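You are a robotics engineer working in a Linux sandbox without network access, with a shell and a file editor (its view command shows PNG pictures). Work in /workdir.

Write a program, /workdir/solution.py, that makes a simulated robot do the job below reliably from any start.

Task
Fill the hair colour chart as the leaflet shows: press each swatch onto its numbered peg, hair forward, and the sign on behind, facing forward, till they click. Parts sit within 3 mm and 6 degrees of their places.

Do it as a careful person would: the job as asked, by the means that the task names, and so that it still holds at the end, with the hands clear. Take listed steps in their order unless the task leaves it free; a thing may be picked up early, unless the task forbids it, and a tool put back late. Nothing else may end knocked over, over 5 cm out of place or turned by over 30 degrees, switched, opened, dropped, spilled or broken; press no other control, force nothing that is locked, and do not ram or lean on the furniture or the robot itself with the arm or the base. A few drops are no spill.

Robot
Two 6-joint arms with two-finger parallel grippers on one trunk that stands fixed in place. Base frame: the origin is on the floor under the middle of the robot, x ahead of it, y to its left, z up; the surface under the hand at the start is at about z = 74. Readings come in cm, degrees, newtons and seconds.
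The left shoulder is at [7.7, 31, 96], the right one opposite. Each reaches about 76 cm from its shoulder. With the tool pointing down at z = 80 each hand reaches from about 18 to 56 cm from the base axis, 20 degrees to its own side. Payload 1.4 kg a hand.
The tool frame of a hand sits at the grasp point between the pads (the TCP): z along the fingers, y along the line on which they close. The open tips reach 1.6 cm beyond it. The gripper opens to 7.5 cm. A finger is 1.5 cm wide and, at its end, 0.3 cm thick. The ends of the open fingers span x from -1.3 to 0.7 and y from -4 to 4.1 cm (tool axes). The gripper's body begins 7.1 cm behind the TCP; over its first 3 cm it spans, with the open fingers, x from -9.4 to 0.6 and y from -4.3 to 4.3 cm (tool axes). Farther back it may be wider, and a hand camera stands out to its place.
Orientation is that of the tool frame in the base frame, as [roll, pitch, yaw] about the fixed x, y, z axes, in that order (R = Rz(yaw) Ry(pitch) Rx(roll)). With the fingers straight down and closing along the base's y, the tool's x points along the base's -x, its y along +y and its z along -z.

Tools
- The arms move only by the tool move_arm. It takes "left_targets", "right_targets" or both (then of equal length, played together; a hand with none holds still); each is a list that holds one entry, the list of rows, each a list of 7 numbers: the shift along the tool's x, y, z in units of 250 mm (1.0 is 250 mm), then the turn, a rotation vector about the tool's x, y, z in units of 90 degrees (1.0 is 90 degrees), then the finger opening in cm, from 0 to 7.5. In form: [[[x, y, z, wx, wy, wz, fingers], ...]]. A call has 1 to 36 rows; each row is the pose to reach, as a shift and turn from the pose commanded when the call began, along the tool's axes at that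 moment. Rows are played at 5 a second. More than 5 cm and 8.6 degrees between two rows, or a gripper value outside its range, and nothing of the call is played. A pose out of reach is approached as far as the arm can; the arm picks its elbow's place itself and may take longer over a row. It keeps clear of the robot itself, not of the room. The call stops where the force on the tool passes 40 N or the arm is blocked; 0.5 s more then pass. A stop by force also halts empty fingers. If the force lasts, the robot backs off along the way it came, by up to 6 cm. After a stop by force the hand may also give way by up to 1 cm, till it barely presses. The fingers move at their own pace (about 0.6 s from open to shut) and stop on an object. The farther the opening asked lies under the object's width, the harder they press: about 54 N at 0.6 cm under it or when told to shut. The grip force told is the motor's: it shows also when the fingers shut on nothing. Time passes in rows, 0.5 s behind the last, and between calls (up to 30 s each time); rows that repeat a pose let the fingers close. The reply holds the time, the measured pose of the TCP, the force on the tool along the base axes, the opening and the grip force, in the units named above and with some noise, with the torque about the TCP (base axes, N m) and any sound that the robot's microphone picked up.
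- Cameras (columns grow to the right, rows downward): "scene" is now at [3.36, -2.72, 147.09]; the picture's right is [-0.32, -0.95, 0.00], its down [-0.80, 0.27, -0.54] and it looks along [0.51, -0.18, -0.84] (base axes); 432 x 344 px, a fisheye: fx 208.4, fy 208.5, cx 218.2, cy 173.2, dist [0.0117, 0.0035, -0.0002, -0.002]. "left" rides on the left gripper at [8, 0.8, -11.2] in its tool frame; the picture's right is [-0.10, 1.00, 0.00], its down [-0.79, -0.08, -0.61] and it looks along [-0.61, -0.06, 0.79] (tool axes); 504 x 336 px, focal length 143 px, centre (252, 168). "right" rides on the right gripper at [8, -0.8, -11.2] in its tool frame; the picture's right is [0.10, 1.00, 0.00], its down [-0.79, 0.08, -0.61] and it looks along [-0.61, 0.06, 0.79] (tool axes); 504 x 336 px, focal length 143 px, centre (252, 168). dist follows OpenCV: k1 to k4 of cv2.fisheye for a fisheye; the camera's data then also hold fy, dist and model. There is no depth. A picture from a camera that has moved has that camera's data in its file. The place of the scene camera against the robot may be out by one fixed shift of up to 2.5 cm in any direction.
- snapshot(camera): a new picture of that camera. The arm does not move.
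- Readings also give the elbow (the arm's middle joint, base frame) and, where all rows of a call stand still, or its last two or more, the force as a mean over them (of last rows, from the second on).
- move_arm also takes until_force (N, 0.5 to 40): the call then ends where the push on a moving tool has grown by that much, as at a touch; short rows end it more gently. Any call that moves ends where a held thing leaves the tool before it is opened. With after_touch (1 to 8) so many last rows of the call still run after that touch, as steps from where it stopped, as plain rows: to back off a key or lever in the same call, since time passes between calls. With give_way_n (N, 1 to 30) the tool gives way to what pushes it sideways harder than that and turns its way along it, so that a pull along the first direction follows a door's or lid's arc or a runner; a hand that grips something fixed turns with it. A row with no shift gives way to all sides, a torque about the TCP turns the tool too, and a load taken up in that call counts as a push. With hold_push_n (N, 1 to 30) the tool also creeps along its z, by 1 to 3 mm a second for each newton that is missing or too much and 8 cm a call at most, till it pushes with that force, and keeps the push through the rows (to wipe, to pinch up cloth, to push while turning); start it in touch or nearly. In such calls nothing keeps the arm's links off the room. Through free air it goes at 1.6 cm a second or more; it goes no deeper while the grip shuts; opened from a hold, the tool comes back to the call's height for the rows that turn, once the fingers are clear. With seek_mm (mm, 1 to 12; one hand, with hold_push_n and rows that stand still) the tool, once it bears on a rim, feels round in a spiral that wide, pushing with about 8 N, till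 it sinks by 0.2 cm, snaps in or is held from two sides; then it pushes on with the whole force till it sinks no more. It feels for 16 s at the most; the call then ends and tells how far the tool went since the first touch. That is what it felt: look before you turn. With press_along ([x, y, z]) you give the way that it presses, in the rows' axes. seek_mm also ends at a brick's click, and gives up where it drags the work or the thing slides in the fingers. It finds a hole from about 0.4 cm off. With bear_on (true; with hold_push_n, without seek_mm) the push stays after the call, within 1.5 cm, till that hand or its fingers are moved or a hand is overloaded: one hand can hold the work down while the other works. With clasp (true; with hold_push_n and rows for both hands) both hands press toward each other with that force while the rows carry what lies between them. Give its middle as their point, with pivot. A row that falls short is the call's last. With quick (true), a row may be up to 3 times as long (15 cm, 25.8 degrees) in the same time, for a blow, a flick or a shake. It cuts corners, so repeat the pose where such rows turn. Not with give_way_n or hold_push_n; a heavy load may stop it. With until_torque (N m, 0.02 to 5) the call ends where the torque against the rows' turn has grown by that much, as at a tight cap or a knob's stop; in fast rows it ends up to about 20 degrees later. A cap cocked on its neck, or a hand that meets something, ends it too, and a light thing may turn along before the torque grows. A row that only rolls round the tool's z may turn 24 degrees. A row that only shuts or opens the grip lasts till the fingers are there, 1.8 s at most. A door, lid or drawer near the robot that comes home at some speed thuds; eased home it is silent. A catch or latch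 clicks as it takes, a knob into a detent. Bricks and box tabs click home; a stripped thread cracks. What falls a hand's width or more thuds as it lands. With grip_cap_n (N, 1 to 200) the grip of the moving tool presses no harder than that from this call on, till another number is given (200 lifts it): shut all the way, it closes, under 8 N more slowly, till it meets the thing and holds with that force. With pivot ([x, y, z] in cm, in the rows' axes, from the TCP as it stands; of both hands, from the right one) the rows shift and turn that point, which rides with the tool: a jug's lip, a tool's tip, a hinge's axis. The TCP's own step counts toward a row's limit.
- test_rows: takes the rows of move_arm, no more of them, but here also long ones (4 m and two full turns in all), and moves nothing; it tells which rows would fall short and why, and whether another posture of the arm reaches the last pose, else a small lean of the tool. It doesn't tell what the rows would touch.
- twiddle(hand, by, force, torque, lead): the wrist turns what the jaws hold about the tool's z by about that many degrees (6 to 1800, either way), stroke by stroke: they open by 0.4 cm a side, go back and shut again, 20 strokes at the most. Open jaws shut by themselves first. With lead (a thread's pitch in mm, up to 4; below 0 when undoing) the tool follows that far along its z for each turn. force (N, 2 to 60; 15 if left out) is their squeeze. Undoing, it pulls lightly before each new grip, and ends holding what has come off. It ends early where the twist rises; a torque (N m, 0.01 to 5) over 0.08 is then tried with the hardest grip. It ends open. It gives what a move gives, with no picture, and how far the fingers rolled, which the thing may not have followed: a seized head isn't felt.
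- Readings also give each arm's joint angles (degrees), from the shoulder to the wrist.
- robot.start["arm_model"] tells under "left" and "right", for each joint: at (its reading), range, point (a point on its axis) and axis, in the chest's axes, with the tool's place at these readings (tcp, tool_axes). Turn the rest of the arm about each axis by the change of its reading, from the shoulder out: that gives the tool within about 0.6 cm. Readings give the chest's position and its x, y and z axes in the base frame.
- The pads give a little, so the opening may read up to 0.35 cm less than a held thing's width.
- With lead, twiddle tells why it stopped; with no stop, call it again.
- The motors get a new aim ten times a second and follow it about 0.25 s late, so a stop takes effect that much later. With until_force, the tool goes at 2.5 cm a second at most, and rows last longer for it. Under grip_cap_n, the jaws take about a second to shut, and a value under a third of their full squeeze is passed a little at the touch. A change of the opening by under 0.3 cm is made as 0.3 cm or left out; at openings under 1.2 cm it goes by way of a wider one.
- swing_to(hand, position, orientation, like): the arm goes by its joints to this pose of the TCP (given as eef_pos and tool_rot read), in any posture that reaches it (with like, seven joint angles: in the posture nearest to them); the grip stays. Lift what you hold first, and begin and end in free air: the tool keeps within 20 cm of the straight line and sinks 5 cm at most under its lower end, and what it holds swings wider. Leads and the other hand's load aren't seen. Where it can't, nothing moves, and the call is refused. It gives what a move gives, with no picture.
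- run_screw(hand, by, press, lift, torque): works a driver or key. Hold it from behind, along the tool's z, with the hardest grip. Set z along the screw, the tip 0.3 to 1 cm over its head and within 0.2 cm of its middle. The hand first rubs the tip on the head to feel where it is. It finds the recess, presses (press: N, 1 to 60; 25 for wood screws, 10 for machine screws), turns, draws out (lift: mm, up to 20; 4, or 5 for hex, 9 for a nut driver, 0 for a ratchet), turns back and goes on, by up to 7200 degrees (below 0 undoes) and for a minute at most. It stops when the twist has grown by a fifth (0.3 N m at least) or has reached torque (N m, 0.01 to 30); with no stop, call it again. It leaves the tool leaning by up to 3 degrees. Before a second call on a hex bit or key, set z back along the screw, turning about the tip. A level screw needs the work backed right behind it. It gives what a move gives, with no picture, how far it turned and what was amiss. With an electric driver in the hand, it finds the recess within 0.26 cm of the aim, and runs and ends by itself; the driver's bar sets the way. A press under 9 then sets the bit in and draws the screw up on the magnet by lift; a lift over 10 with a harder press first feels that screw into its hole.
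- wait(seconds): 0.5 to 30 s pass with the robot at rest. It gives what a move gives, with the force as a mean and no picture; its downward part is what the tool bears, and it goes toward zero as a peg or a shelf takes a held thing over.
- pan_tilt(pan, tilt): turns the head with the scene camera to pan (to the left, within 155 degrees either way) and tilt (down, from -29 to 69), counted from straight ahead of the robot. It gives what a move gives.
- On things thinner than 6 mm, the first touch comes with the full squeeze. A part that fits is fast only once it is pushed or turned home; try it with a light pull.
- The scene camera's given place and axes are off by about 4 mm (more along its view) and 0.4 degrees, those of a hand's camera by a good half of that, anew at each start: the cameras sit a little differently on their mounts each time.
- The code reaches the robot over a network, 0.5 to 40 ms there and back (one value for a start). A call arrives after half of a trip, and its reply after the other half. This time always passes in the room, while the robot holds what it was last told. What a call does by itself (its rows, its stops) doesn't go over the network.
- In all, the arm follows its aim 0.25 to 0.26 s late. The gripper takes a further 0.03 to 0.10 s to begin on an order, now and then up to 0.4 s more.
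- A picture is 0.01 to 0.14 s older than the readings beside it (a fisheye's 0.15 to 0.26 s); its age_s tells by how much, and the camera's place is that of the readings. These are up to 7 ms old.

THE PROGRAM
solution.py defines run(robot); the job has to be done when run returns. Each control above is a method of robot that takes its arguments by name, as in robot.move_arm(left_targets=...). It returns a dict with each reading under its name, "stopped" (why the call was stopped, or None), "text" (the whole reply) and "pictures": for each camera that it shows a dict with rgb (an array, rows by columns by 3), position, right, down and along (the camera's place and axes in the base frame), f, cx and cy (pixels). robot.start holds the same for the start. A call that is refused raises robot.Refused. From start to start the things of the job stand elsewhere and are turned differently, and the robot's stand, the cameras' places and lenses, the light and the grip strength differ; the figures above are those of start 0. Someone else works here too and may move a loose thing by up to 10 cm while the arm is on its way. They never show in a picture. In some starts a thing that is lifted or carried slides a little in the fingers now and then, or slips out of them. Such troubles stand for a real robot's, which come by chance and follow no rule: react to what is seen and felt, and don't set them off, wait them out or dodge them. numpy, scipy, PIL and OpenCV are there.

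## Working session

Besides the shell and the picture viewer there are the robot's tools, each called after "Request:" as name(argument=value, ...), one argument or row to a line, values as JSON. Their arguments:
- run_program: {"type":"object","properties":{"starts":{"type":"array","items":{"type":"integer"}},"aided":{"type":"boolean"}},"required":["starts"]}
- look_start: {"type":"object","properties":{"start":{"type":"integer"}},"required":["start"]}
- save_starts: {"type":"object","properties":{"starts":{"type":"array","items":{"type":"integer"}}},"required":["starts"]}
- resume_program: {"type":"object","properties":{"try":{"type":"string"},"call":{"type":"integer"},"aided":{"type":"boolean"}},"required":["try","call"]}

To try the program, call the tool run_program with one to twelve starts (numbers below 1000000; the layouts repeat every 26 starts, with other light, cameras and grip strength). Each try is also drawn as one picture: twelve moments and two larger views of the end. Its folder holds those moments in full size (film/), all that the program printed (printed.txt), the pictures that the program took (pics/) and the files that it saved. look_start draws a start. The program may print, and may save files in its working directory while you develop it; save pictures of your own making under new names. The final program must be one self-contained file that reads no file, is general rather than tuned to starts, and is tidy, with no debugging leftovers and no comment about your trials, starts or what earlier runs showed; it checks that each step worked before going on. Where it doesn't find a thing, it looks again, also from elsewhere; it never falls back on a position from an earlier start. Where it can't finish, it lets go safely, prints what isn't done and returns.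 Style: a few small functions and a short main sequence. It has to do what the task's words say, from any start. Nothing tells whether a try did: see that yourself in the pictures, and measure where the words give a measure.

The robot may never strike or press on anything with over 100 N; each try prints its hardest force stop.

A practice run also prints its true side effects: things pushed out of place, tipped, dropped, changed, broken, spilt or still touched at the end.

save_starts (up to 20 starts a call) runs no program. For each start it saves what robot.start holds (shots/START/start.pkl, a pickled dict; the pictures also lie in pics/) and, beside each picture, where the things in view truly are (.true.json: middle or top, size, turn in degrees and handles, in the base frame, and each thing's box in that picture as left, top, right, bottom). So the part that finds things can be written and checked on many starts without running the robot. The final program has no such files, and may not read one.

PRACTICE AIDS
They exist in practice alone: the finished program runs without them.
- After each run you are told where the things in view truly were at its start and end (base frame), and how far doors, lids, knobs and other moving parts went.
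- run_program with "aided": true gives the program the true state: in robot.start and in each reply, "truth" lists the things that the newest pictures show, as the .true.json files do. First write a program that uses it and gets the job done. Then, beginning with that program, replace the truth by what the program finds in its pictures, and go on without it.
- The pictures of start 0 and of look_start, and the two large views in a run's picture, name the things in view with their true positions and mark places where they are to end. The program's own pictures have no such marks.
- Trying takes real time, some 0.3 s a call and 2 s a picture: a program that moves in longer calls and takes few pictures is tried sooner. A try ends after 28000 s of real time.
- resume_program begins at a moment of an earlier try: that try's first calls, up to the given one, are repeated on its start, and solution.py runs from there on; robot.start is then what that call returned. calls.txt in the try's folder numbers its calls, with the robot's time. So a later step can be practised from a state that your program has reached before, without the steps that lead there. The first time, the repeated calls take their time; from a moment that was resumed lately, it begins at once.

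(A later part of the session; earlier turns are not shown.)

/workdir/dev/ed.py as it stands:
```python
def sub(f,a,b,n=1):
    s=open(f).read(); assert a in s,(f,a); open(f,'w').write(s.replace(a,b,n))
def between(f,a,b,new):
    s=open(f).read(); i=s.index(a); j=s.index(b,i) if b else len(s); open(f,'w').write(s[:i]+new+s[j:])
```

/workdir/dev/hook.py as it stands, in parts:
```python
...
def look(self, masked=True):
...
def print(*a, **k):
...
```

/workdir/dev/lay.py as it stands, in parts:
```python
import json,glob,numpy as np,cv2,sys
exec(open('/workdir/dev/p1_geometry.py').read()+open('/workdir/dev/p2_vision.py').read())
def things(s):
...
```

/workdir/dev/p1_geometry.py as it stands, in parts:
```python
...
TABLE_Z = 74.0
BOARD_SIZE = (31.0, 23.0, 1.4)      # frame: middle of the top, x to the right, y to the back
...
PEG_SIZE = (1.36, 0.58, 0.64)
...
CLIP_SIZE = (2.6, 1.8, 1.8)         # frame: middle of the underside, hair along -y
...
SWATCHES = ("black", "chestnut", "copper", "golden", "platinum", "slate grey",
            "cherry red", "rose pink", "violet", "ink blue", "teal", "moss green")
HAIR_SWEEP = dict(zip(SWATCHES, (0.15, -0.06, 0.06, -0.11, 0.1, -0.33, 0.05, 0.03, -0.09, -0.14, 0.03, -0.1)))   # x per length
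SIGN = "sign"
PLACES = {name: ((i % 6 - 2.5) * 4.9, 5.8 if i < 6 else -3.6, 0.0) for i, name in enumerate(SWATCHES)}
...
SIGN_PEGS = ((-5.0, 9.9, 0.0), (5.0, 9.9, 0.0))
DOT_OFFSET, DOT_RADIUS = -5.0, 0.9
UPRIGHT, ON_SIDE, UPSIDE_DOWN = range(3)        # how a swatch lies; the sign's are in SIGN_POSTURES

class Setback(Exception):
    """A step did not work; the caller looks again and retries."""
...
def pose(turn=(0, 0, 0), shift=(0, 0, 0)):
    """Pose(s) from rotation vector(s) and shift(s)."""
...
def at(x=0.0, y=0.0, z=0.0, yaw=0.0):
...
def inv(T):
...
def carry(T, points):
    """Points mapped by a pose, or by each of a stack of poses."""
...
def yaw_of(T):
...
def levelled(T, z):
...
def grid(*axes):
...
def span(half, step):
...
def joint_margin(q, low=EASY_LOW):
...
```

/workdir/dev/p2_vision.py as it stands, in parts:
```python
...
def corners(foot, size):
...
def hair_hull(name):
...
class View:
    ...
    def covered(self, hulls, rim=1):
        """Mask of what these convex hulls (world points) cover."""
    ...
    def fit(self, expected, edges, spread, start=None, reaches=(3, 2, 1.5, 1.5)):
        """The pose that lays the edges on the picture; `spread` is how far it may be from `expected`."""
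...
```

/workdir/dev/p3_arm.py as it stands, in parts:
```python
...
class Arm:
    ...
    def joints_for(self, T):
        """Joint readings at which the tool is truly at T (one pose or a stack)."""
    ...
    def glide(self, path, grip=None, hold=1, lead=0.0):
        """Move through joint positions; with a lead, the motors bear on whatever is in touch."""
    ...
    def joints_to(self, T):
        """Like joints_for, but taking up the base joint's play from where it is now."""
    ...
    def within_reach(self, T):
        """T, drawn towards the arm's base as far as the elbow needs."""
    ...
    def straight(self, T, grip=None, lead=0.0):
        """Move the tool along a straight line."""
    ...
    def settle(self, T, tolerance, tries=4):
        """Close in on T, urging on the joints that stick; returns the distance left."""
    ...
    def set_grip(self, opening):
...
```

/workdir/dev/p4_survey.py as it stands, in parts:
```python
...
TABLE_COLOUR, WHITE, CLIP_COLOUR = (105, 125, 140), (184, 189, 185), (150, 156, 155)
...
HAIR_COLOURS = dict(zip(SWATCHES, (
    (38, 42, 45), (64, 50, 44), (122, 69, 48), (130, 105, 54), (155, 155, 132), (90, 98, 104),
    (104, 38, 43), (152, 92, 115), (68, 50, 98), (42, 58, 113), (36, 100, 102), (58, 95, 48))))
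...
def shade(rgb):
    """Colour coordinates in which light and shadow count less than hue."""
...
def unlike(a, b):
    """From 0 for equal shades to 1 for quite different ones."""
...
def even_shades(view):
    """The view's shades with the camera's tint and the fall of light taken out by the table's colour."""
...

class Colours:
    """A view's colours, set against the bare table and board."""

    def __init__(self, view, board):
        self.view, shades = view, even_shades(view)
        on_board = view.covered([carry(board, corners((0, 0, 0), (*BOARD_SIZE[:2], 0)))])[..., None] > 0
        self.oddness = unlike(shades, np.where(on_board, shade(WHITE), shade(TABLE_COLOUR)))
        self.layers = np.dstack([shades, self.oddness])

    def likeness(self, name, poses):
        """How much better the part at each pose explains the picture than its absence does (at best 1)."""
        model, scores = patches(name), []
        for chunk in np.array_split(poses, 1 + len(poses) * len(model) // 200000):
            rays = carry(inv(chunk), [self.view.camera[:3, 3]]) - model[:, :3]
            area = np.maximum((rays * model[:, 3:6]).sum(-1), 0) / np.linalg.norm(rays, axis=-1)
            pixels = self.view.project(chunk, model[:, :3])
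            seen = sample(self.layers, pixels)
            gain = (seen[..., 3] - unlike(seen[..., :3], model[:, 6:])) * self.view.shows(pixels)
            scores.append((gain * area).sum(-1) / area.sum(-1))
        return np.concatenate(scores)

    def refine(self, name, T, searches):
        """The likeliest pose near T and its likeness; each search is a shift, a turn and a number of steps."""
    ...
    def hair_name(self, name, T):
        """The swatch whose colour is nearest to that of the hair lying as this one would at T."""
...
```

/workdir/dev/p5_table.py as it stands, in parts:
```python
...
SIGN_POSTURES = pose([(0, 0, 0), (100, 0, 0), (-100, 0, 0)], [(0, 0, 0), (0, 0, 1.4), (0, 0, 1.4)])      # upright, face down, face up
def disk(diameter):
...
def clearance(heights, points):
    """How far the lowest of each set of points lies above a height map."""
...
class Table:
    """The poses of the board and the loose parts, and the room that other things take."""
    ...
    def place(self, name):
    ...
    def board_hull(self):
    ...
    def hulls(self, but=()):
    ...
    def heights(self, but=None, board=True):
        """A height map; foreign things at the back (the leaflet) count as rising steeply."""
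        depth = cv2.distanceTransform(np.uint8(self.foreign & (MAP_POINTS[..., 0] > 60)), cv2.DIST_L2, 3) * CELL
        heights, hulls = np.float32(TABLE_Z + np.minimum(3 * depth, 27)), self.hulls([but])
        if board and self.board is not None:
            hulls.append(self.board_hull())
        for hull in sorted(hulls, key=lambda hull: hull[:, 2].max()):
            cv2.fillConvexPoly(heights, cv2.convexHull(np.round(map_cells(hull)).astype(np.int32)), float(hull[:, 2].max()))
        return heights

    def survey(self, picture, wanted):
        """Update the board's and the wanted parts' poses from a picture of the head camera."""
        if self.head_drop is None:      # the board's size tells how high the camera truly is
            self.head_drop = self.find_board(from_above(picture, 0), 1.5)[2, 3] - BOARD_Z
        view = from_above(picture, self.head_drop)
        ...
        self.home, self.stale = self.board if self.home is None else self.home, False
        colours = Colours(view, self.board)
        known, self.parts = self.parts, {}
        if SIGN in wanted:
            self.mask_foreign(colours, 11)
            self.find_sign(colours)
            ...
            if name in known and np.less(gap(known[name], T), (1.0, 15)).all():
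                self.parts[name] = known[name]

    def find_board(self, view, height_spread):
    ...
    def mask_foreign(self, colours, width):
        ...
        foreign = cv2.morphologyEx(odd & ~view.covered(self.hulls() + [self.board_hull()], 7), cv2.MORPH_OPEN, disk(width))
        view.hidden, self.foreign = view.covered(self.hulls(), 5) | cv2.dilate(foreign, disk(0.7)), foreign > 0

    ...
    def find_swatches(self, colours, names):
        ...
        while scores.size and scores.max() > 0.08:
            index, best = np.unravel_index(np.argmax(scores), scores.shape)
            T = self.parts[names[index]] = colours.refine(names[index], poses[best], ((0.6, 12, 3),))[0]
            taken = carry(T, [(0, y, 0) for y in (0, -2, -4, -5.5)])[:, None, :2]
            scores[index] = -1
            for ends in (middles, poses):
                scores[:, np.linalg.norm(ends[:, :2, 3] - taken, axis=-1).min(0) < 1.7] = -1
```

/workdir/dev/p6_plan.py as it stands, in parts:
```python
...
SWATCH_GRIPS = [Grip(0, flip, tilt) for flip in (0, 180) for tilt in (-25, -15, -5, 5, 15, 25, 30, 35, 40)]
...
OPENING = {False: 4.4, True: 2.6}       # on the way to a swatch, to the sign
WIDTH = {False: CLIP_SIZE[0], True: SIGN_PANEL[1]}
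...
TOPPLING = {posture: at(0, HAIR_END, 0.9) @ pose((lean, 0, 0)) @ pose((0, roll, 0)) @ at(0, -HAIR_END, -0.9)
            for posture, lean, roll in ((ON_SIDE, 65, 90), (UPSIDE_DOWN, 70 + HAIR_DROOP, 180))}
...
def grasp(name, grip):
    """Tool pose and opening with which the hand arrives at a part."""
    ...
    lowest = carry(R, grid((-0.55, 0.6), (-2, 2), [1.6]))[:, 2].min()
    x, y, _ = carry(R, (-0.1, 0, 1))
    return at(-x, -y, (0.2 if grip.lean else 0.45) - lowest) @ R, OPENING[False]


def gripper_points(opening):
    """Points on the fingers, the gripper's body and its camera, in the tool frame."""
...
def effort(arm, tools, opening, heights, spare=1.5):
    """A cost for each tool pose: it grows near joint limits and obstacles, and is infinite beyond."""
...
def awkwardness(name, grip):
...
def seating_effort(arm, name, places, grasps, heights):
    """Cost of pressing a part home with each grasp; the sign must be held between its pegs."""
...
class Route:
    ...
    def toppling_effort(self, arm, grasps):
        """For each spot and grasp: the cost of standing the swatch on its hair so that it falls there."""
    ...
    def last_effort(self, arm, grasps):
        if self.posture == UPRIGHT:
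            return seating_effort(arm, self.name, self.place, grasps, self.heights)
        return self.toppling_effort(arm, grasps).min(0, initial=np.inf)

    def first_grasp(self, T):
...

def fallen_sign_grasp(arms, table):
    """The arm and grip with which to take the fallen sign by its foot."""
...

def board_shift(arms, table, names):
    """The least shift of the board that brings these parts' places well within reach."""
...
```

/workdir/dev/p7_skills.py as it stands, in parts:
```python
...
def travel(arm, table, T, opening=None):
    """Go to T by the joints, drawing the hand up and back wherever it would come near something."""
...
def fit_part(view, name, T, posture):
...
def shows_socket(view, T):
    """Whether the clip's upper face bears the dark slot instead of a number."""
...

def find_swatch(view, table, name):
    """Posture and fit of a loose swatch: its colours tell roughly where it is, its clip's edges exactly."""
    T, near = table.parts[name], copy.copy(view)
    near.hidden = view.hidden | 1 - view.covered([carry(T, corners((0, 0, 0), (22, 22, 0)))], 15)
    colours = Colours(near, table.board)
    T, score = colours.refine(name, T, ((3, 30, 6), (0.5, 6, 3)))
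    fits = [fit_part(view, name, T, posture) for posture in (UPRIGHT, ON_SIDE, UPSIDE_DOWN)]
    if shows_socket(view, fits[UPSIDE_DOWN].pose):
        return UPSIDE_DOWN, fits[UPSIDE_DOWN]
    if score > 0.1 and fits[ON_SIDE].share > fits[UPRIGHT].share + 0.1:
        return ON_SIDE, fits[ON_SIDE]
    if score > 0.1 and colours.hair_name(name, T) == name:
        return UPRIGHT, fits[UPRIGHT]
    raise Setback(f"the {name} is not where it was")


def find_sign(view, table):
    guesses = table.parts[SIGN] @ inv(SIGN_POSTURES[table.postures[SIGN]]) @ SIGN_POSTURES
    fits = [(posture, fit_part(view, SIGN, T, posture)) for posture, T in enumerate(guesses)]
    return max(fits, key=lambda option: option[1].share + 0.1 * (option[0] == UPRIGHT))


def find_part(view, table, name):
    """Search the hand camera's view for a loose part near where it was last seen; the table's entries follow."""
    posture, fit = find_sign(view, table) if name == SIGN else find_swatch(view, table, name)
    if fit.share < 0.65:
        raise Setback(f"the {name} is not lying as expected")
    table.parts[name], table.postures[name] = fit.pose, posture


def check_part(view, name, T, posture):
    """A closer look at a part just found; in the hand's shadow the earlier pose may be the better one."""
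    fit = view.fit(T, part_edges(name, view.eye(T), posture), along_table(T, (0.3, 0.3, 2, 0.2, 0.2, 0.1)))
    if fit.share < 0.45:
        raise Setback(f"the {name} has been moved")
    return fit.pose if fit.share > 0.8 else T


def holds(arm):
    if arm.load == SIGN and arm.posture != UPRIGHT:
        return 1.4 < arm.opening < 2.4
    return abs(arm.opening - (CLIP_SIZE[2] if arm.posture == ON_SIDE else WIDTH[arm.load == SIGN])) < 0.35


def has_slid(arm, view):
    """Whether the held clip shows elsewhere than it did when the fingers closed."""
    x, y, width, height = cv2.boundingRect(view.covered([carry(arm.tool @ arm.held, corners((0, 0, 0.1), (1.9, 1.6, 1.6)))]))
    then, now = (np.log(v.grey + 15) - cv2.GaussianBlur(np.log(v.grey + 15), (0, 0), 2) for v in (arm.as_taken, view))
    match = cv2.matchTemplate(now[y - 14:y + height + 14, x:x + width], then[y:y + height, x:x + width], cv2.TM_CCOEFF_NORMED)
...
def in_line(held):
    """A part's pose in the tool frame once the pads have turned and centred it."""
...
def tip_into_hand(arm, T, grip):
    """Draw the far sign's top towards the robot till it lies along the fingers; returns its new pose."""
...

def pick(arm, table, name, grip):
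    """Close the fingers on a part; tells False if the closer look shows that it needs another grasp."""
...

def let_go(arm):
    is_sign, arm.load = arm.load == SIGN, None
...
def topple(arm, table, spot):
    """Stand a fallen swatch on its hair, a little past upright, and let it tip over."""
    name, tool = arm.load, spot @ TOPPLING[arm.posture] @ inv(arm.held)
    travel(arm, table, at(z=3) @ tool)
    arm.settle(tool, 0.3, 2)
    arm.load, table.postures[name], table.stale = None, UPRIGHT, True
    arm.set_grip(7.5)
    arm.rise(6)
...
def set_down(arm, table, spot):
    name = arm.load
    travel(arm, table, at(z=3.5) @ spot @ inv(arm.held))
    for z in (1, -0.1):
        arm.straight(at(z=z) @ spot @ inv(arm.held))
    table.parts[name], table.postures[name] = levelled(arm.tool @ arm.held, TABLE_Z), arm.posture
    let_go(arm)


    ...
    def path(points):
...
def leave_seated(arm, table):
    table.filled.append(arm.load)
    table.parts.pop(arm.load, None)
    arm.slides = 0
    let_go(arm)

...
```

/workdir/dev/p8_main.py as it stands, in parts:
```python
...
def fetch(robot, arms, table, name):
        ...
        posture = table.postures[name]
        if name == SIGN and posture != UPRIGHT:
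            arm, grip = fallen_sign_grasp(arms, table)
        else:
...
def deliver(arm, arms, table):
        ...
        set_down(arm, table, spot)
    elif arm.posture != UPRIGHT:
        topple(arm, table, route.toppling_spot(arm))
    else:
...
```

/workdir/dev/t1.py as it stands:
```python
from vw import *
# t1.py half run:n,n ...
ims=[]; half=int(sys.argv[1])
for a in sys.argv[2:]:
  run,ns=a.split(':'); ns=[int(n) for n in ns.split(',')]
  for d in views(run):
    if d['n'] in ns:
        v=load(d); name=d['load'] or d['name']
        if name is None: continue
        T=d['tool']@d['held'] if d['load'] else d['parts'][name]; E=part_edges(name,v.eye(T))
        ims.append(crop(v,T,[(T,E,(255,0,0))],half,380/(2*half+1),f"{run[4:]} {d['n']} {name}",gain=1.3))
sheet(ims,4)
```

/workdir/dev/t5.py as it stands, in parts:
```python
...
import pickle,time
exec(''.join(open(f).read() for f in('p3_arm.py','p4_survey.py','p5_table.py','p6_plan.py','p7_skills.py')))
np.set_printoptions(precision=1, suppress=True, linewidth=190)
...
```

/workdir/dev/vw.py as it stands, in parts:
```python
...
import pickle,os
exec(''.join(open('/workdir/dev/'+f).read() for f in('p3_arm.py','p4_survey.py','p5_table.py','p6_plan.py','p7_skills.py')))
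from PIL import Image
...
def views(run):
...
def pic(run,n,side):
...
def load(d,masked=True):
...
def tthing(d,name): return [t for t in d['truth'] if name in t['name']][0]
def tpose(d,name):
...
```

```bash
cd /workdir/dev; python3 lg.py 027_start19 378 388 | cut -c1-200; echo; python3 lg.py 023_start9 710 716 | cut -c1-200; echo; python3 lg.py 027_start19 908 913 | cut -c1-170; python3 lg.py 027_start19 931 934 | cut -c1-170;  cat lg.py
```

```text
378 r 2 0.2 0.4 1.7 -0.0 0.0 -0.3 | q 15.9 32.9 116.0 26.6 90.8 0.8 | p 36.4 -21.5 76.0 | F 0.0 -0.4 2.0 4.44  
379 r 4 -0.3 -0.1 -0.4 -0.1 -0.7 0.3 | q 15.8 32.9 116.0 26.6 90.9 0.8 | p 36.5 -21.6 76.0 | F -0.1 0.3 -0.2 2.55  
380 r 1 -0.0 -0.1 -0.0 0.1 -0.0 0.1 | q 15.8 32.9 116.0 26.6 90.9 0.8 | p 36.5 -21.6 76.0 | F 0.5 -0.1 0.3 2.55  
381 snapshot
382 r 3 -0.7 -0.1 -4.0 -0.0 -0.8 -0.0 | q 15.9 27.6 114.7 33.1 90.9 0.8 | p 36.4 -21.6 79.4 | F -1.1 -1.2 -2.0 2.55  
383 r 32 1.1 7.7 0.2 -9.6 0.5 -104.9 | q 34.9 23.5 119.6 36.7 86.0 -84.8 | p 33.9 -14.5 79.9 | F 0.3 -0.9 0.8 2.52  
384 r 2 0.0 0.4 3.0 -0.8 -0.2 -0.1 | q 35.0 28.0 121.0 31.1 85.8 -84.7 | p 33.8 -14.4 77.1 | F 0.2 -1.0 0.5 2.52  
385 r 1 0.2 -0.0 1.1 0.0 0.4 -0.1 | q 35.0 29.6 121.6 29.2 85.9 -85.1 | p 33.7 -14.5 76.1 | F 0.1 0.6 -0.5 2.52  (right hand): the force on the tool passed its limit at 40 N (the readings are from aft
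386 r 4 0.0 -0.0 0.0 -0.0 -0.0 -0.0 | q 35.0 29.6 121.6 29.1 85.9 -85.1 | p 33.7 -14.4 76.1 | F 0.0 -0.6 0.9 2.52  
387 r 4 -0.1 -0.3 -5.6 0.9 -0.1 0.4 | q 34.7 22.3 118.2 39.7 85.9 -85.2 | p 34.0 -14.5 81.0 | F -0.7 1.0 -1.7 2.52  
388 r 36 22.3 24.2 -16.5 6.3 3.1 163.7 | q -41.0 5.8 103.4 71.7 91.3 2.1 | p 24.7 -46.6 96.0 | F -1.2 2.2 -1.9 2.52  

710 r 35 -0.1 0.1 0.0 0.0 0.0 -0.1 | q 42.7 36.6 102.4 38.1 89.0 -37.0 | p 34.1 -7.3 78.4 | F -0.5 -0.1 4.1 2.53  
711 r 1 -0.4 -0.4 -2.6 1.0 -1.1 0.1 | q 42.6 35.8 101.4 40.7 89.0 -37.0 | p 34.0 -7.5 79.3 | F -0.5 0.5 -2.1 2.53  
712 r 8 11.9 -0.1 0.4 -2.9 1.1 -10.7 | q 29.7 21.6 124.2 33.4 87.6 -60.7 | p 32.4 -18.5 79.4 | F 0.2 0.2 1.2 2.53  
713 r 2 0.4 0.3 2.6 -0.3 0.4 0.2 | q 29.6 25.5 126.2 27.6 87.6 -60.7 | p 32.2 -18.7 76.9 | F 0.3 0.7 2.1 2.53  
714 r 1 0.0 -0.1 1.1 0.2 0.1 -0.0 | q 29.6 26.8 126.4 26.2 87.6 -60.7 | p 32.2 -18.7 76.2 | F -0.4 -0.2 1.5 2.53  (right hand): the force on the tool passed its limit at 40 N (the readings are from af
715 r 4 -0.0 -0.0 0.0 0.0 0.0 -0.0 | q 29.6 26.8 126.4 26.2 87.6 -60.7 | p 32.2 -18.7 76.2 | F -0.7 -0.4 0.7 2.53  
716 r 4 -0.3 -0.3 -5.5 0.7 -0.4 0.1 | q 29.6 18.6 123.4 37.3 87.6 -60.8 | p 32.2 -18.7 81.2 | F -1.0 0.2 -1.7 2.52  

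908 l 2 -1.1 0.9 3.6 -2.1 -0.1 -0.2 | q 6.3 60.3 69.0 53.2 74.3 92.9 | p 51.7 16.1 76.0 | F 0.1 -0.1 -0.2 4.44  
909 l 4 0.1 -0.3 -0.9 0.9 0.1 0.1 | q 6.3 60.3 69.0 53.0 74.4 92.9 | p 51.8 16.1 76.0 | F 1.9 -0.5 0.0 2.55  
910 l 1 0.0 -0.0 0.0 0.1 -0.1 0.1 | q 6.3 60.3 68.9 53.1 74.4 92.9 | p 51.8 16.1 76.0 | F -0.8 -0.2 0.1 2.55  
911 snapshot
912 l 3 1.2 -0.2 -4.3 1.0 0.0 0.3 | q 6.4 56.8 67.7 58.0 74.4 92.9 | p 51.7 16.1 79.4 | F 0.2 -0.2 -0.4 2.55  
913 l 7 11.9 1.1 1.8 -3.2 -0.7 7.5 | q 20.0 60.8 53.0 67.3 74.2 98.6 | p 50.1 4.7 82.2 | F 0.0 0.0 -0.8 0.0  (left hand): the held thing left the tool; the commanded pose
931 l 1 0.2 0.2 0.1 -0.5 0.3 0.1 | q 10.1 43.8 95.3 38.7 102.7 59.1 | p 44.9 23.1 75.9 | F 0.5 0.5 0.5 2.52  
932 snapshot
933 l 3 -1.1 0.0 -4.1 0.8 -0.4 -0.3 | q 10.0 40.1 92.9 44.9 102.8 59.1 | p 45.1 23.1 79.4 | F -1.5 0.1 -1.2 2.52  
934 l 36 17.1 -13.6 -8.4 30.1 -1.6 120.9 | q 29.8 47.0 69.4 57.1 87.4 -8.0 | p 44.4 7.8 84.1 | F 0.5 -0.3 0.4 0.0   (left hand): the held thing left the tool; the command
import pickle,sys,numpy as np
np.set_printoptions(precision=1, suppress=True, linewidth=190)
L=pickle.load(open(f'/workdir/runs/{sys.argv[1]}/log.pkl','rb'))
for i in range(int(sys.argv[2])-1,int(sys.argv[3])):
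    n,kw,r=L[i]
    if n!='move_arm': print(i+1,n); continue
    k=list(kw)[0]; s=k.split('_')[0]; rows=np.array(kw[k][0]); f=lambda v:' '.join(f'{x:.1f}' for x in v)
    print(i+1,s[0],len(rows),f(rows[-1,:6]*[25,25,25,90,90,90]),'| q',f(np.delete(r[s+'_joint angles'],2)),'| p',f(r[s+'_eef_pos']),'| F',f(r[s+'_force']),r[s+'_width'],r.get('heard') or '',(r['stopped'] or '')[17:])
```

```bash
cd /workdir/dev; python3 - <<'E'
from ed import *
sub('p7_skills.py','''    name = arm.load
    travel(arm, table, at(z=3.5) @ spot @ inv(arm.held))
    for z in (1, -0.1):
        arm.straight(at(z=z) @ spot @ inv(arm.held))
''','''    name, tool = arm.load, spot @ inv(arm.held)
    travel(arm, table, at(z=3.5) @ tool)
    arm.straight(at(z=1) @ tool)
    arm.glide([arm.joints_to(at(z=z) @ tool) for z in (0.7, 0.4, 0.15, -0.1)])
''')
E
python3 t1.py 70 027_start18:766,846,176,352 027_start19:128,245,511,522,657,663,999,425 && echo ok
```

```text
ok
```

View /tmp/a.png

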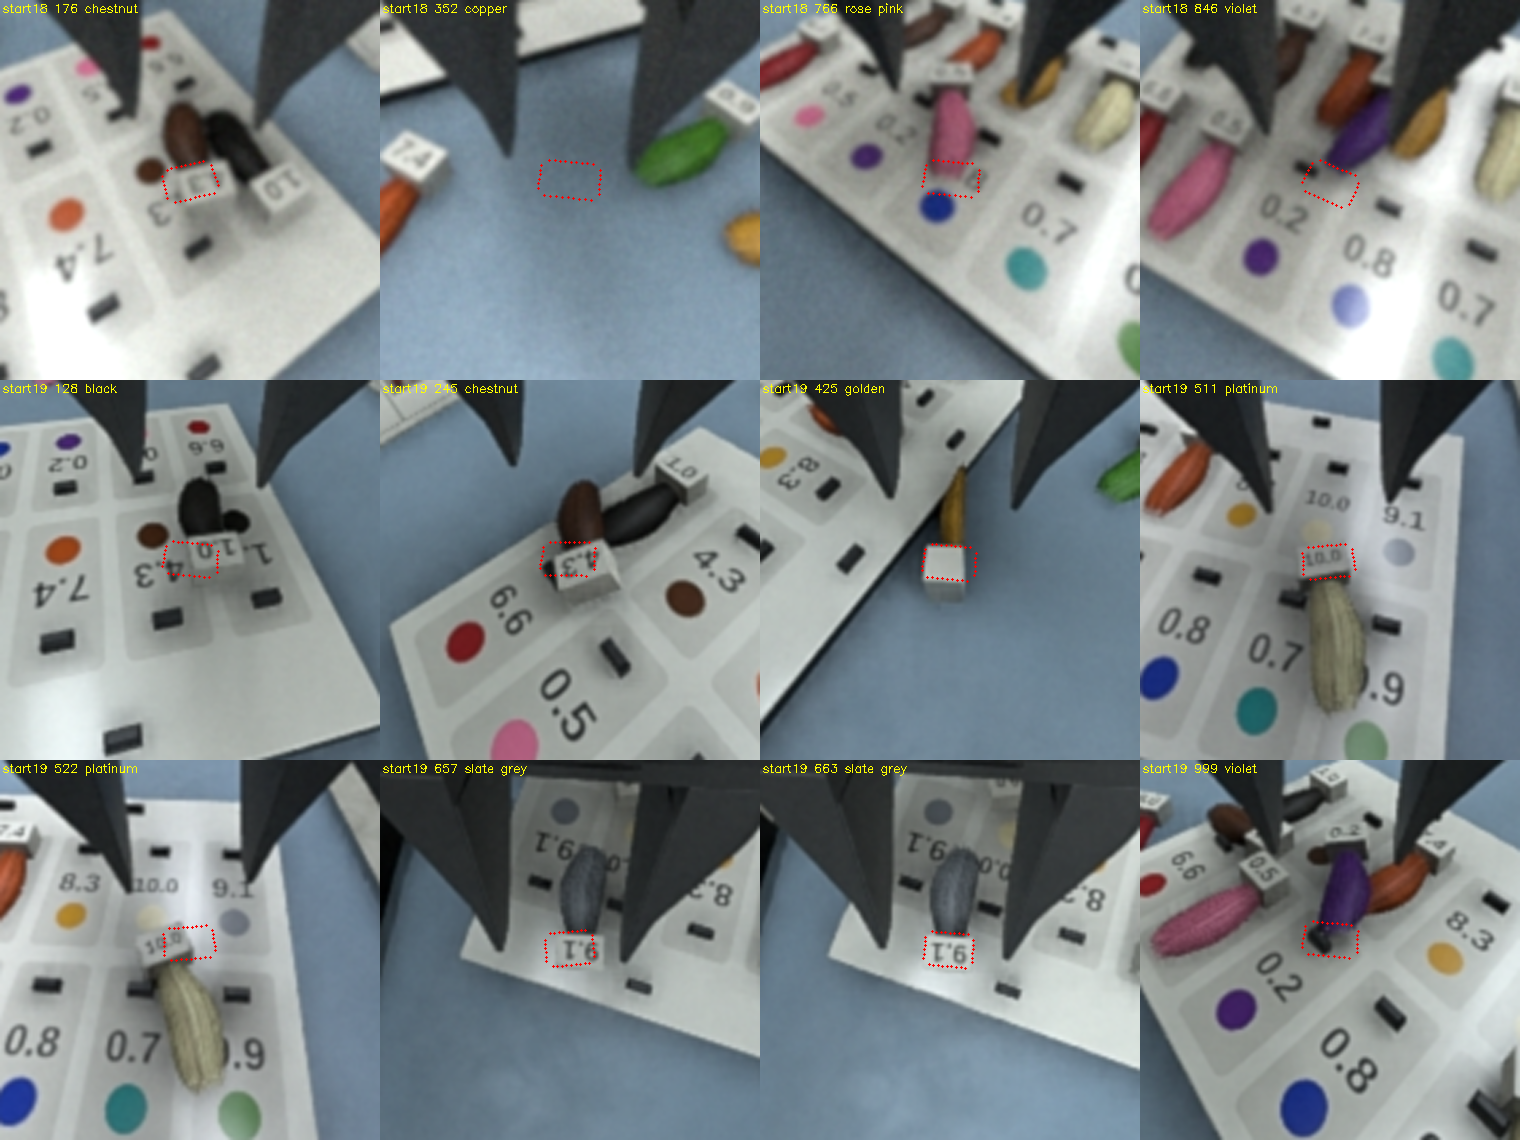

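```bash
cd /workdir/dev; ls ../runs/027_start18/pics | head -8; ls ../runs/027_start18/pics | grep -c scene.png; cat t_sv.py | head -30; python3 -c "
import json;print(json.load(open('/workdir/runs/027_start18/pics/'+sorted(f for f in __import__('os').listdir('/workdir/runs/027_start18/pics') if 'scene' in f and 'json' in f)[3])).keys())"
```

```text
000_left.json
000_left.png
000_right.json
000_right.png
000_scene.json
000_scene.png
009_scene.json
009_scene.png
80
from lay import *
import pickle,time
exec(''.join(open(f).read() for f in('p3_arm.py','p4_survey.py','p5_table.py')))
np.set_printoptions(precision=2, suppress=True, linewidth=190); ims=[]
for s in map(int,sys.argv[1:]):
    pic=pickle.load(open(f'../shots/{s}/start.pkl','rb'))['pictures']['scene']; L=layout(s); t=time.time(); tb=Table(); tb.survey(pic,list(PLACES))
    W=L['board']@inv(tb.board); bad=[(n,np.round(gap(W@tb.parts[n],L[n])).tolist()) if n in tb.parts else n for n in PLACES if n not in tb.parts or not np.less(gap(W@tb.parts[n],L[n]),(1,15)).all()]
    print(s,round(time.time()-t,1),bad)
    im=from_above(pic,0).rgb.astype(np.uint8); h=tb.heights(); im[cv2.Canny(np.uint8(h>74.5)*255,50,100)>0]=(255,255,0); im[tb.foreign]//=2; ims.append(im[...,::-1])
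cv2.imwrite('/tmp/a.png',np.vstack([np.hstack(ims[i:i+3]) for i in range(0,9,3)]))
dict_keys(['position', 'right', 'down', 'along', 'f', 'cx', 'cy', 'fy', 'dist', 'model', 'age_s'])
```

```bash
cd /workdir/dev; cat > t18.py <<'E'
"""head survey of all scene pictures of runs against the truth of the next hand view"""
from vw import *
import glob,collections
tot=collections.Counter()
for f in sorted(sum((glob.glob(f'/workdir/runs/{a}/views.pkl') for a in sys.argv[1:]),[])):
    run=f.split('/')[3]; V=views(run); tb=Table(); last=None
    ks=sorted(int(os.path.basename(x).split('_')[0]) for x in glob.glob(f'/workdir/runs/{run}/pics/*_scene.png'))[1:]
    for k in ks:
        nxt=[d for d in V if d['k']>k]
        if not nxt or nxt[0]['load'] or nxt[0] is last: continue
        d=last=nxt[0]; tb.filled=d['filled']; tb.parts={}
        if tb.filled: tb.board=d['board']
        wanted=[n for n in SWATCHES if n not in tb.filled]
        try: tb.survey(pic(run,k,'scene'),wanted+[SIGN])
        except Setback as e: print(run,k,e); continue
        W=tpose(d,'board')@inv(tb.board); out=[]
        for n in wanted:
            t=tthing(d,n); c=np.array(t['centre']); up=c[2]>75.6
            if n not in tb.parts: r='missing'
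            else:
                T=W@tb.parts[n]; e=np.linalg.norm(carry(T,(0,-3.2,0))[:2]-c[:2]); a=abs((yaw_of(T)-t['yaw']+90)%180-90)
                r='ok' if e<2 and (a<25 or t['tilt']>45) else 'wrong'
            tot[up,r]+=1
            if r!='ok': out.append(f"{n}{'^' if up else ''} {r}"+(f' {e:.0f}' if r=='wrong' else '')+(f" t{t['tilt']}" if t['tilt'] else ''))
        if out and (run[:3]!='027' or d['name'] and any(o.startswith(d['name']) for o in out)): print(run,d['n'],d['name'],out)
print(tot)
E
timeout 560 python3 t18.py '027_*' '020_start3' '023_start9' | cut -c1-170
```

```text
027_start18 846 violet ['slate grey wrong 76 t170', 'violet^ missing t25']
027_start19 279 chestnut ['chestnut^ missing t18']
027_start19 403 golden ['golden missing']
027_start19 999 violet ['violet^ missing t13']
027_start19 1016 violet ['platinum^ wrong 1', 'violet^ missing t13']
027_start19 1032 violet ['violet^ missing t13']
027_start19 1048 violet ['violet^ missing t13']
027_start19 1064 violet ['platinum^ wrong 1', 'violet^ missing t13']
027_start19 1080 violet ['violet^ missing t13']
027_start19 1096 violet ['platinum^ wrong 1', 'violet^ missing t13']
027_start19 1112 violet ['platinum^ wrong 1', 'violet^ missing t13']
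027_start19 1128 violet ['violet^ missing t13']
027_start19 1145 violet ['violet^ missing t13']
Counter({(np.False_, 'ok'): 586, (np.True_, 'ok'): 133, (np.True_, 'missing'): 29, (np.True_, 'wrong'): 12, (np.False_, 'wrong'): 7, (np.False_, 'missing'): 4})
```

```bash
cd /workdir/dev; python3 - <<'E'
from ed import *
between('p4_survey.py','class Colours','    def likeness','''class Colours:
    """A view's colours, set against those of the table, the board and the seated swatches."""

    def __init__(self, view, table):
        self.view, shades = view, even_shades(view)
        on_board = view.covered([carry(table.board, corners((0, 0, 0), (*BOARD_SIZE[:2], 0)))])[..., None] > 0
        self.oddness = unlike(shades, np.where(on_board, shade(WHITE), shade(TABLE_COLOUR)))
        for name in set(table.filled) - {SIGN}:
            hair = view.covered([carry(table.place(name), hair_hull(name))], 3) > 0
            self.oddness[hair] = np.minimum(self.oddness[hair], unlike(shades[hair], shade(HAIR_COLOURS[name])))
        self.layers = np.dstack([shades, self.oddness])

''')
sub('p5_table.py','Colours(view, self.board)','Colours(view, self)')
sub('p5_table.py','''        view.hidden, self.foreign = view.covered(self.hulls(), 5)''','''        view.hidden, self.foreign = view.covered(self.hulls(but=self.filled), 5)''')
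sub('p7_skills.py','Colours(near, table.board)','Colours(near, table)')
E
timeout 560 python3 t18.py '027_*' '020_start3' '023_start9' | cut -c1-170
```

```text
027_start18 492 platinum ['platinum^ wrong 2 t170']
027_start19 403 golden ['golden missing']
Counter({(np.False_, 'ok'): 586, (np.True_, 'ok'): 166, (np.True_, 'wrong'): 8, (np.False_, 'wrong'): 7, (np.False_, 'missing'): 4})
```

```bash
cd /workdir/dev; python3 - <<'E'
from ed import *
sub('p1_geometry.py',"UPRIGHT, ON_SIDE, UPSIDE_DOWN = range(3)        # how a swatch lies; the sign's are in SIGN_POSTURES",
"# How a swatch lies; a stranded one is on the board or across other things.\nUPRIGHT, ON_SIDE, UPSIDE_DOWN, STRANDED = range(4)")
f='p5_table.py'
sub(f,'''            hulls.append(self.board_hull())
''','''            pegs = [corners(peg, np.multiply(PEG_SIZE, (1, 1, 2))) for peg in (*PLACES.values(), *SIGN_PEGS) if peg != PLACES[SIGN]]
            hulls += [self.board_hull(), *carry(self.board, pegs)]
''')
sub(f,'''            index, best = np.unravel_index(np.argmax(scores), scores.shape)
            T = self.parts[names[index]] = colours.refine(names[index], poses[best], ((0.6, 12, 3),))[0]
''','''            index, best = np.unravel_index(np.argmax(scores), scores.shape)
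            name = names[index]
            T = self.parts[name] = colours.refine(name, poses[best], ((0.6, 12, 3),))[0]
            self.postures[name] = STRANDED if T[2, 3] > TABLE_Z else UPRIGHT
''')
sub(f,'''        known, self.parts = self.parts, {}
''','''        known, postures, self.parts = self.parts, dict(self.postures), {}
''')
sub(f,'''                self.parts[name] = known[name]
''','''                self.parts[name], self.postures[name] = known[name], postures[name]
''')
f='p6_plan.py'
sub(f,'''    x, y, _ = carry(R, (-0.1, 0, 1))
    return at(-x, -y, (0.2 if grip.lean else 0.45) - lowest) @ R, OPENING[False]
''','''    x, y, _ = carry(R, (-0.1, 0, 1))
    sweep = HAIR_SWEEP[name] * (-grip.along - 0.9) if grip.along else 0
    return at(sweep - x, grip.along - y, (0.2 if grip.lean else 0.45) - lowest) @ R, OPENING[False]
''')
sub(f,'''        if self.posture == UPRIGHT:
            return seating_effort(arm, self.name, self.place, grasps, self.heights)
        return self.toppling_effort(arm, grasps).min(0, initial=np.inf)
''','''        if self.posture in TOPPLING:
            return self.toppling_effort(arm, grasps).min(0, initial=np.inf)
        return seating_effort(arm, self.name, self.place, grasps, self.heights)
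''')
between(f,'def fallen_sign_grasp','def board_shift','''def rescue_grasp(arms, table, name):
    """The arm and grip with which to take the fallen sign by its foot, or a stranded swatch by its hair."""
    T, heights = table.parts[name], table.heights(but=name)
    side = np.sign(T[2, 1]) * (name == SIGN)
    holds = grid(span(6, 2), -side * np.arange(0, 41, 10), [0]) if side else grid((-2.8, -3.6, -4.4), span(16, 8), span(20, 10))
    grips = [grip._replace(along=along, lean=lean, skew=skew, side=side) for grip in SWATCH_GRIPS for along, lean, skew in holds]
    tools, openings = zip(*(grasp(name, grip) for grip in grips))
    unease = [awkwardness(name, grip) + abs(grip.along * side) / 4 for grip in grips]
    costs = np.array([effort(arm, T @ np.array(tools), openings[0], heights) + unease for arm in arms])
    if costs.min() == np.inf:
        raise Setback(f"the fallen {name} is out of reach")
    return arms[costs.argmin() // len(grips)], grips[costs.argmin() % len(grips)]


''')
f='p7_skills.py'
between(f,'def find_swatch','def check_part','''def find_swatch(view, table, name):
    """Posture and pose of a loose swatch: its colours tell roughly where it is, its clip's edges exactly."""
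    T, near = table.parts[name], copy.copy(view)
    near.hidden = view.hidden | 1 - view.covered([carry(T, corners((0, 0, 0), (22, 22, 0)))], 15)
    colours = Colours(near, table)
    T, score = colours.refine(name, T, ((3, 30, 6), (0.5, 6, 3)))
    if table.postures[name] != STRANDED:
        fits = [fit_part(view, name, T, posture) for posture in (UPRIGHT, ON_SIDE, UPSIDE_DOWN)]
        if fits[UPSIDE_DOWN].share > 0.65 and shows_socket(view, fits[UPSIDE_DOWN].pose):
            return UPSIDE_DOWN, fits[UPSIDE_DOWN].pose
        if score > 0.1 and fits[ON_SIDE].share > max(fits[UPRIGHT].share + 0.1, 0.8):
            return ON_SIDE, fits[ON_SIDE].pose
        if score > 0.1 and fits[UPRIGHT].share > 0.65:
            if colours.hair_name(name, T) != name:
                raise Setback(f"another swatch lies where the {name} was")
            return UPRIGHT, fits[UPRIGHT].pose
    if score < 0.1:
        raise Setback(f"the {name} is not where it was")
    return STRANDED, T


def find_sign(view, table):
    guesses = table.parts[SIGN] @ inv(SIGN_POSTURES[table.postures[SIGN]]) @ SIGN_POSTURES
    fits = [fit_part(view, SIGN, T, posture) for posture, T in enumerate(guesses)]
    posture = int(np.argmax(np.add([fit.share for fit in fits], (0.1, 0, 0))))
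    if fits[posture].share < 0.65:
        raise Setback("the sign is not where it was")
    return posture, fits[posture].pose


def find_part(view, table, name):
    """Search the hand camera's view for a loose part near where it was last seen; the table's entries follow."""
    table.postures[name], table.parts[name] = find_sign(view, table) if name == SIGN else find_swatch(view, table, name)


''')
between(f,'def holds','def has_slid','''def holds(arm):
    """Whether the fingers stand as far apart as the part in them is wide."""
    if arm.posture == STRANDED:
        return 0.7 < arm.opening < 3.2
    if arm.load == SIGN and arm.posture != UPRIGHT:
        return 1.4 < arm.opening < 2.4
    return abs(arm.opening - (CLIP_SIZE[2] if arm.posture == ON_SIDE else WIDTH[arm.load == SIGN])) < 0.35


''')
between(f,'def pick','def let_go','''def approach(arm, table, name, T, tool):
    """Lower the open fingers round a part, looking once more on the way; returns the part's pose."""
    posture = table.postures[name]
    arm.straight(arm.within_reach(at(z=3.5) @ T @ tool))
    if posture == STRANDED:     # the fingers stay above pegs, and may come to rest on seated swatches
        room = clearance(cv2.dilate(table.heights(but=name), disk(1)), carry(T @ tool, gripper_points(3.4)))
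        T = at(z=max(-0.5 - room, 0)) @ T
    else:
        T = check_part(arm.look(), name, T, posture)
    arm.settle(arm.within_reach(at(z=1.7 if name != SIGN and posture == UPRIGHT else 2.8) @ T @ tool), 0.25)
    if arm.settle(T @ tool, 0.25, 2 if posture == STRANDED else 4) > 0.55 and posture != STRANDED:
        raise Setback(f"the fingers do not get to the {name}")
    return T


def pick(arm, table, name, grip):
    """Close the fingers on a part; tells False if the closer look shows that it needs another grasp."""
    (tool, opening), posture = grasp(name, grip), table.postures[name]
    travel(arm, table, at(z=7) @ table.parts[name] @ tool, opening)
    find_part(arm.look(), table, name)
    if table.postures[name] != posture or joint_margin(arm.joints_for(table.parts[name] @ tool)) < -2:
        return False
    T = approach(arm, table, name, table.parts[name], tool)
    hooked = name == SIGN and posture == UPRIGHT and grip.lean != 0
    if hooked:
        T = tip_into_hand(arm, T, grip)
    arm.set_grip(0)
    arm.load, arm.held, arm.posture, arm.clicks = name, in_line(inv(arm.tool) @ T), posture, 0
    if name != SIGN and not holds(arm):
        arm.posture = STRANDED
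    if not holds(arm):
        raise Setback(f"the fingers missed the {name}")
    arm.as_taken, arm.trusted = arm.look(), not hooked and arm.posture != STRANDED
    return True


''')
sub(f,'''    table.parts[name], table.postures[name] = levelled(arm.tool @ arm.held, TABLE_Z), arm.posture
    let_go(arm)
''','''    if arm.posture == STRANDED:
        table.parts.pop(name, None)
    else:
        table.parts[name], table.postures[name] = levelled(arm.tool @ arm.held, TABLE_Z), arm.posture
    let_go(arm)
''')
sub(f,'''    arm.load, table.postures[name], table.stale = None, UPRIGHT, True
''','''    table.parts.pop(arm.load, None)
    arm.load = None
''')
sub(f,'name, tool = arm.load, spot @ TOPPLING[arm.posture] @ inv(arm.held)','tool = spot @ TOPPLING[arm.posture] @ inv(arm.held)')
f='p8_main.py'
sub(f,'''        if name == SIGN and posture != UPRIGHT:
            arm, grip = fallen_sign_grasp(arms, table)''','''        if posture == STRANDED or name == SIGN and posture != UPRIGHT:
            arm, grip = rescue_grasp(arms, table, name)''')
sub(f,'    elif arm.posture != UPRIGHT:\n','    elif arm.posture in TOPPLING:\n')
E
cat > t19.py <<'E'
"""stranded swatches: head survey then hand colour search, against truth"""
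from vw import *
import glob
for f in sorted(glob.glob('/workdir/runs/027_*/views.pkl')):
    run=f.split('/')[3]; seen=set()
    for d in views(run):
        if d['by']=='pick' and not d['load'] and d['tool'][2,3]-d['parts'][d['name']][2,3]>7.3:
            n=d['name']; t=tthing(d,n); key=(n,tuple(np.round(t['centre'])))
            if t['centre'][2]<75.3 or key in seen: continue
            seen.add(key); tb=Table(); tb.board=d['board']; tb.parts=dict(d['parts']); tb.filled=d['filled']; tb.postures[n]=STRANDED
            view=load(d); T=tb.parts[n]; near=copy.copy(view); near.hidden = view.hidden | 1 - view.covered([carry(T, corners((0, 0, 0), (22, 22, 0)))], 15)
            T,score=Colours(near,tb).refine(n,T,((3, 30, 6), (0.5, 6, 3)))
            W=tpose(d,'board')@inv(tb.board); mid=lambda T:carry(T,(HAIR_SWEEP[n]*2.7,-3.6,0))
            truth=tpose(d,n); e=carry(inv(truth),mid(W@T))-(HAIR_SWEEP[n]*2.7,-3.6,0)
            print(run[4:],d['n'],n,f'score {score:.2f} err',e[:2].round(1),'yaw',round((yaw_of(W@T)-t['yaw']+180)%360-180),'tilt',t['tilt'],t['centre'][2])
E
python3 t19.py
```

```text
start18 127 black score 0.36 err [-0.   0.7] yaw -4 tilt 0 76.3
start18 176 chestnut score 0.43 err [0.3 0.1] yaw -3 tilt 0 76.3
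start18 324 copper score 0.24 err [-0.3  1.8] yaw 174 tilt 170 75.9
start18 412 golden score 0.39 err [0.2 0. ] yaw -1 tilt 0 76.3
start18 492 platinum score 0.20 err [-0.   1.1] yaw 154 tilt 170 75.9
start18 662 cherry red score 0.16 err [-0.2 -0.6] yaw -29 tilt 0 76.3
start18 766 rose pink score 0.49 err [ 0.2 -0.4] yaw 178 tilt 0 76.3
start18 846 violet score 0.38 err [ 0.2 -1. ] yaw -175 tilt 25 76.8
start18 1032 ink blue score 0.20 err [-0.1  0.2] yaw -3 tilt 0 76.3
start18 1097 teal score 0.50 err [0.1 0.1] yaw -11 tilt 0 76.3
start19 128 black score 0.23 err [0.4 0.1] yaw -25 tilt 0 76.3
start19 245 chestnut score 0.13 err [-0.2  0.1] yaw -20 tilt 16 76.6
start19 347 copper score 0.18 err [-0.2  0.1] yaw -9 tilt 0 76.3
start19 425 golden score 0.33 err [0.5 2.3] yaw 177 tilt 94 75.3
start19 448 golden score 0.12 err [1.8 0.3] yaw 93 tilt 90 75.4
start19 511 platinum score 0.21 err [-0.2  0.6] yaw -10 tilt 0 76.3
start19 657 slate grey score 0.45 err [ 1.3 -0.6] yaw 22 tilt 0 76.3
start19 733 cherry red score 0.17 err [0.2 0.5] yaw -15 tilt 0 76.3
start19 944 rose pink score 0.54 err [-0.  -0.7] yaw -22 tilt 0 76.3
start19 999 violet score 0.19 err [ 1. -1.] yaw 176 tilt 13 76.9
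start19 1323 teal score 0.29 err [0.5 0.6] yaw 1 tilt 0 76.3
start19 1423 moss green score 0.19 err [ 0.5 -0.6] yaw 1 tilt 8 76.8
```

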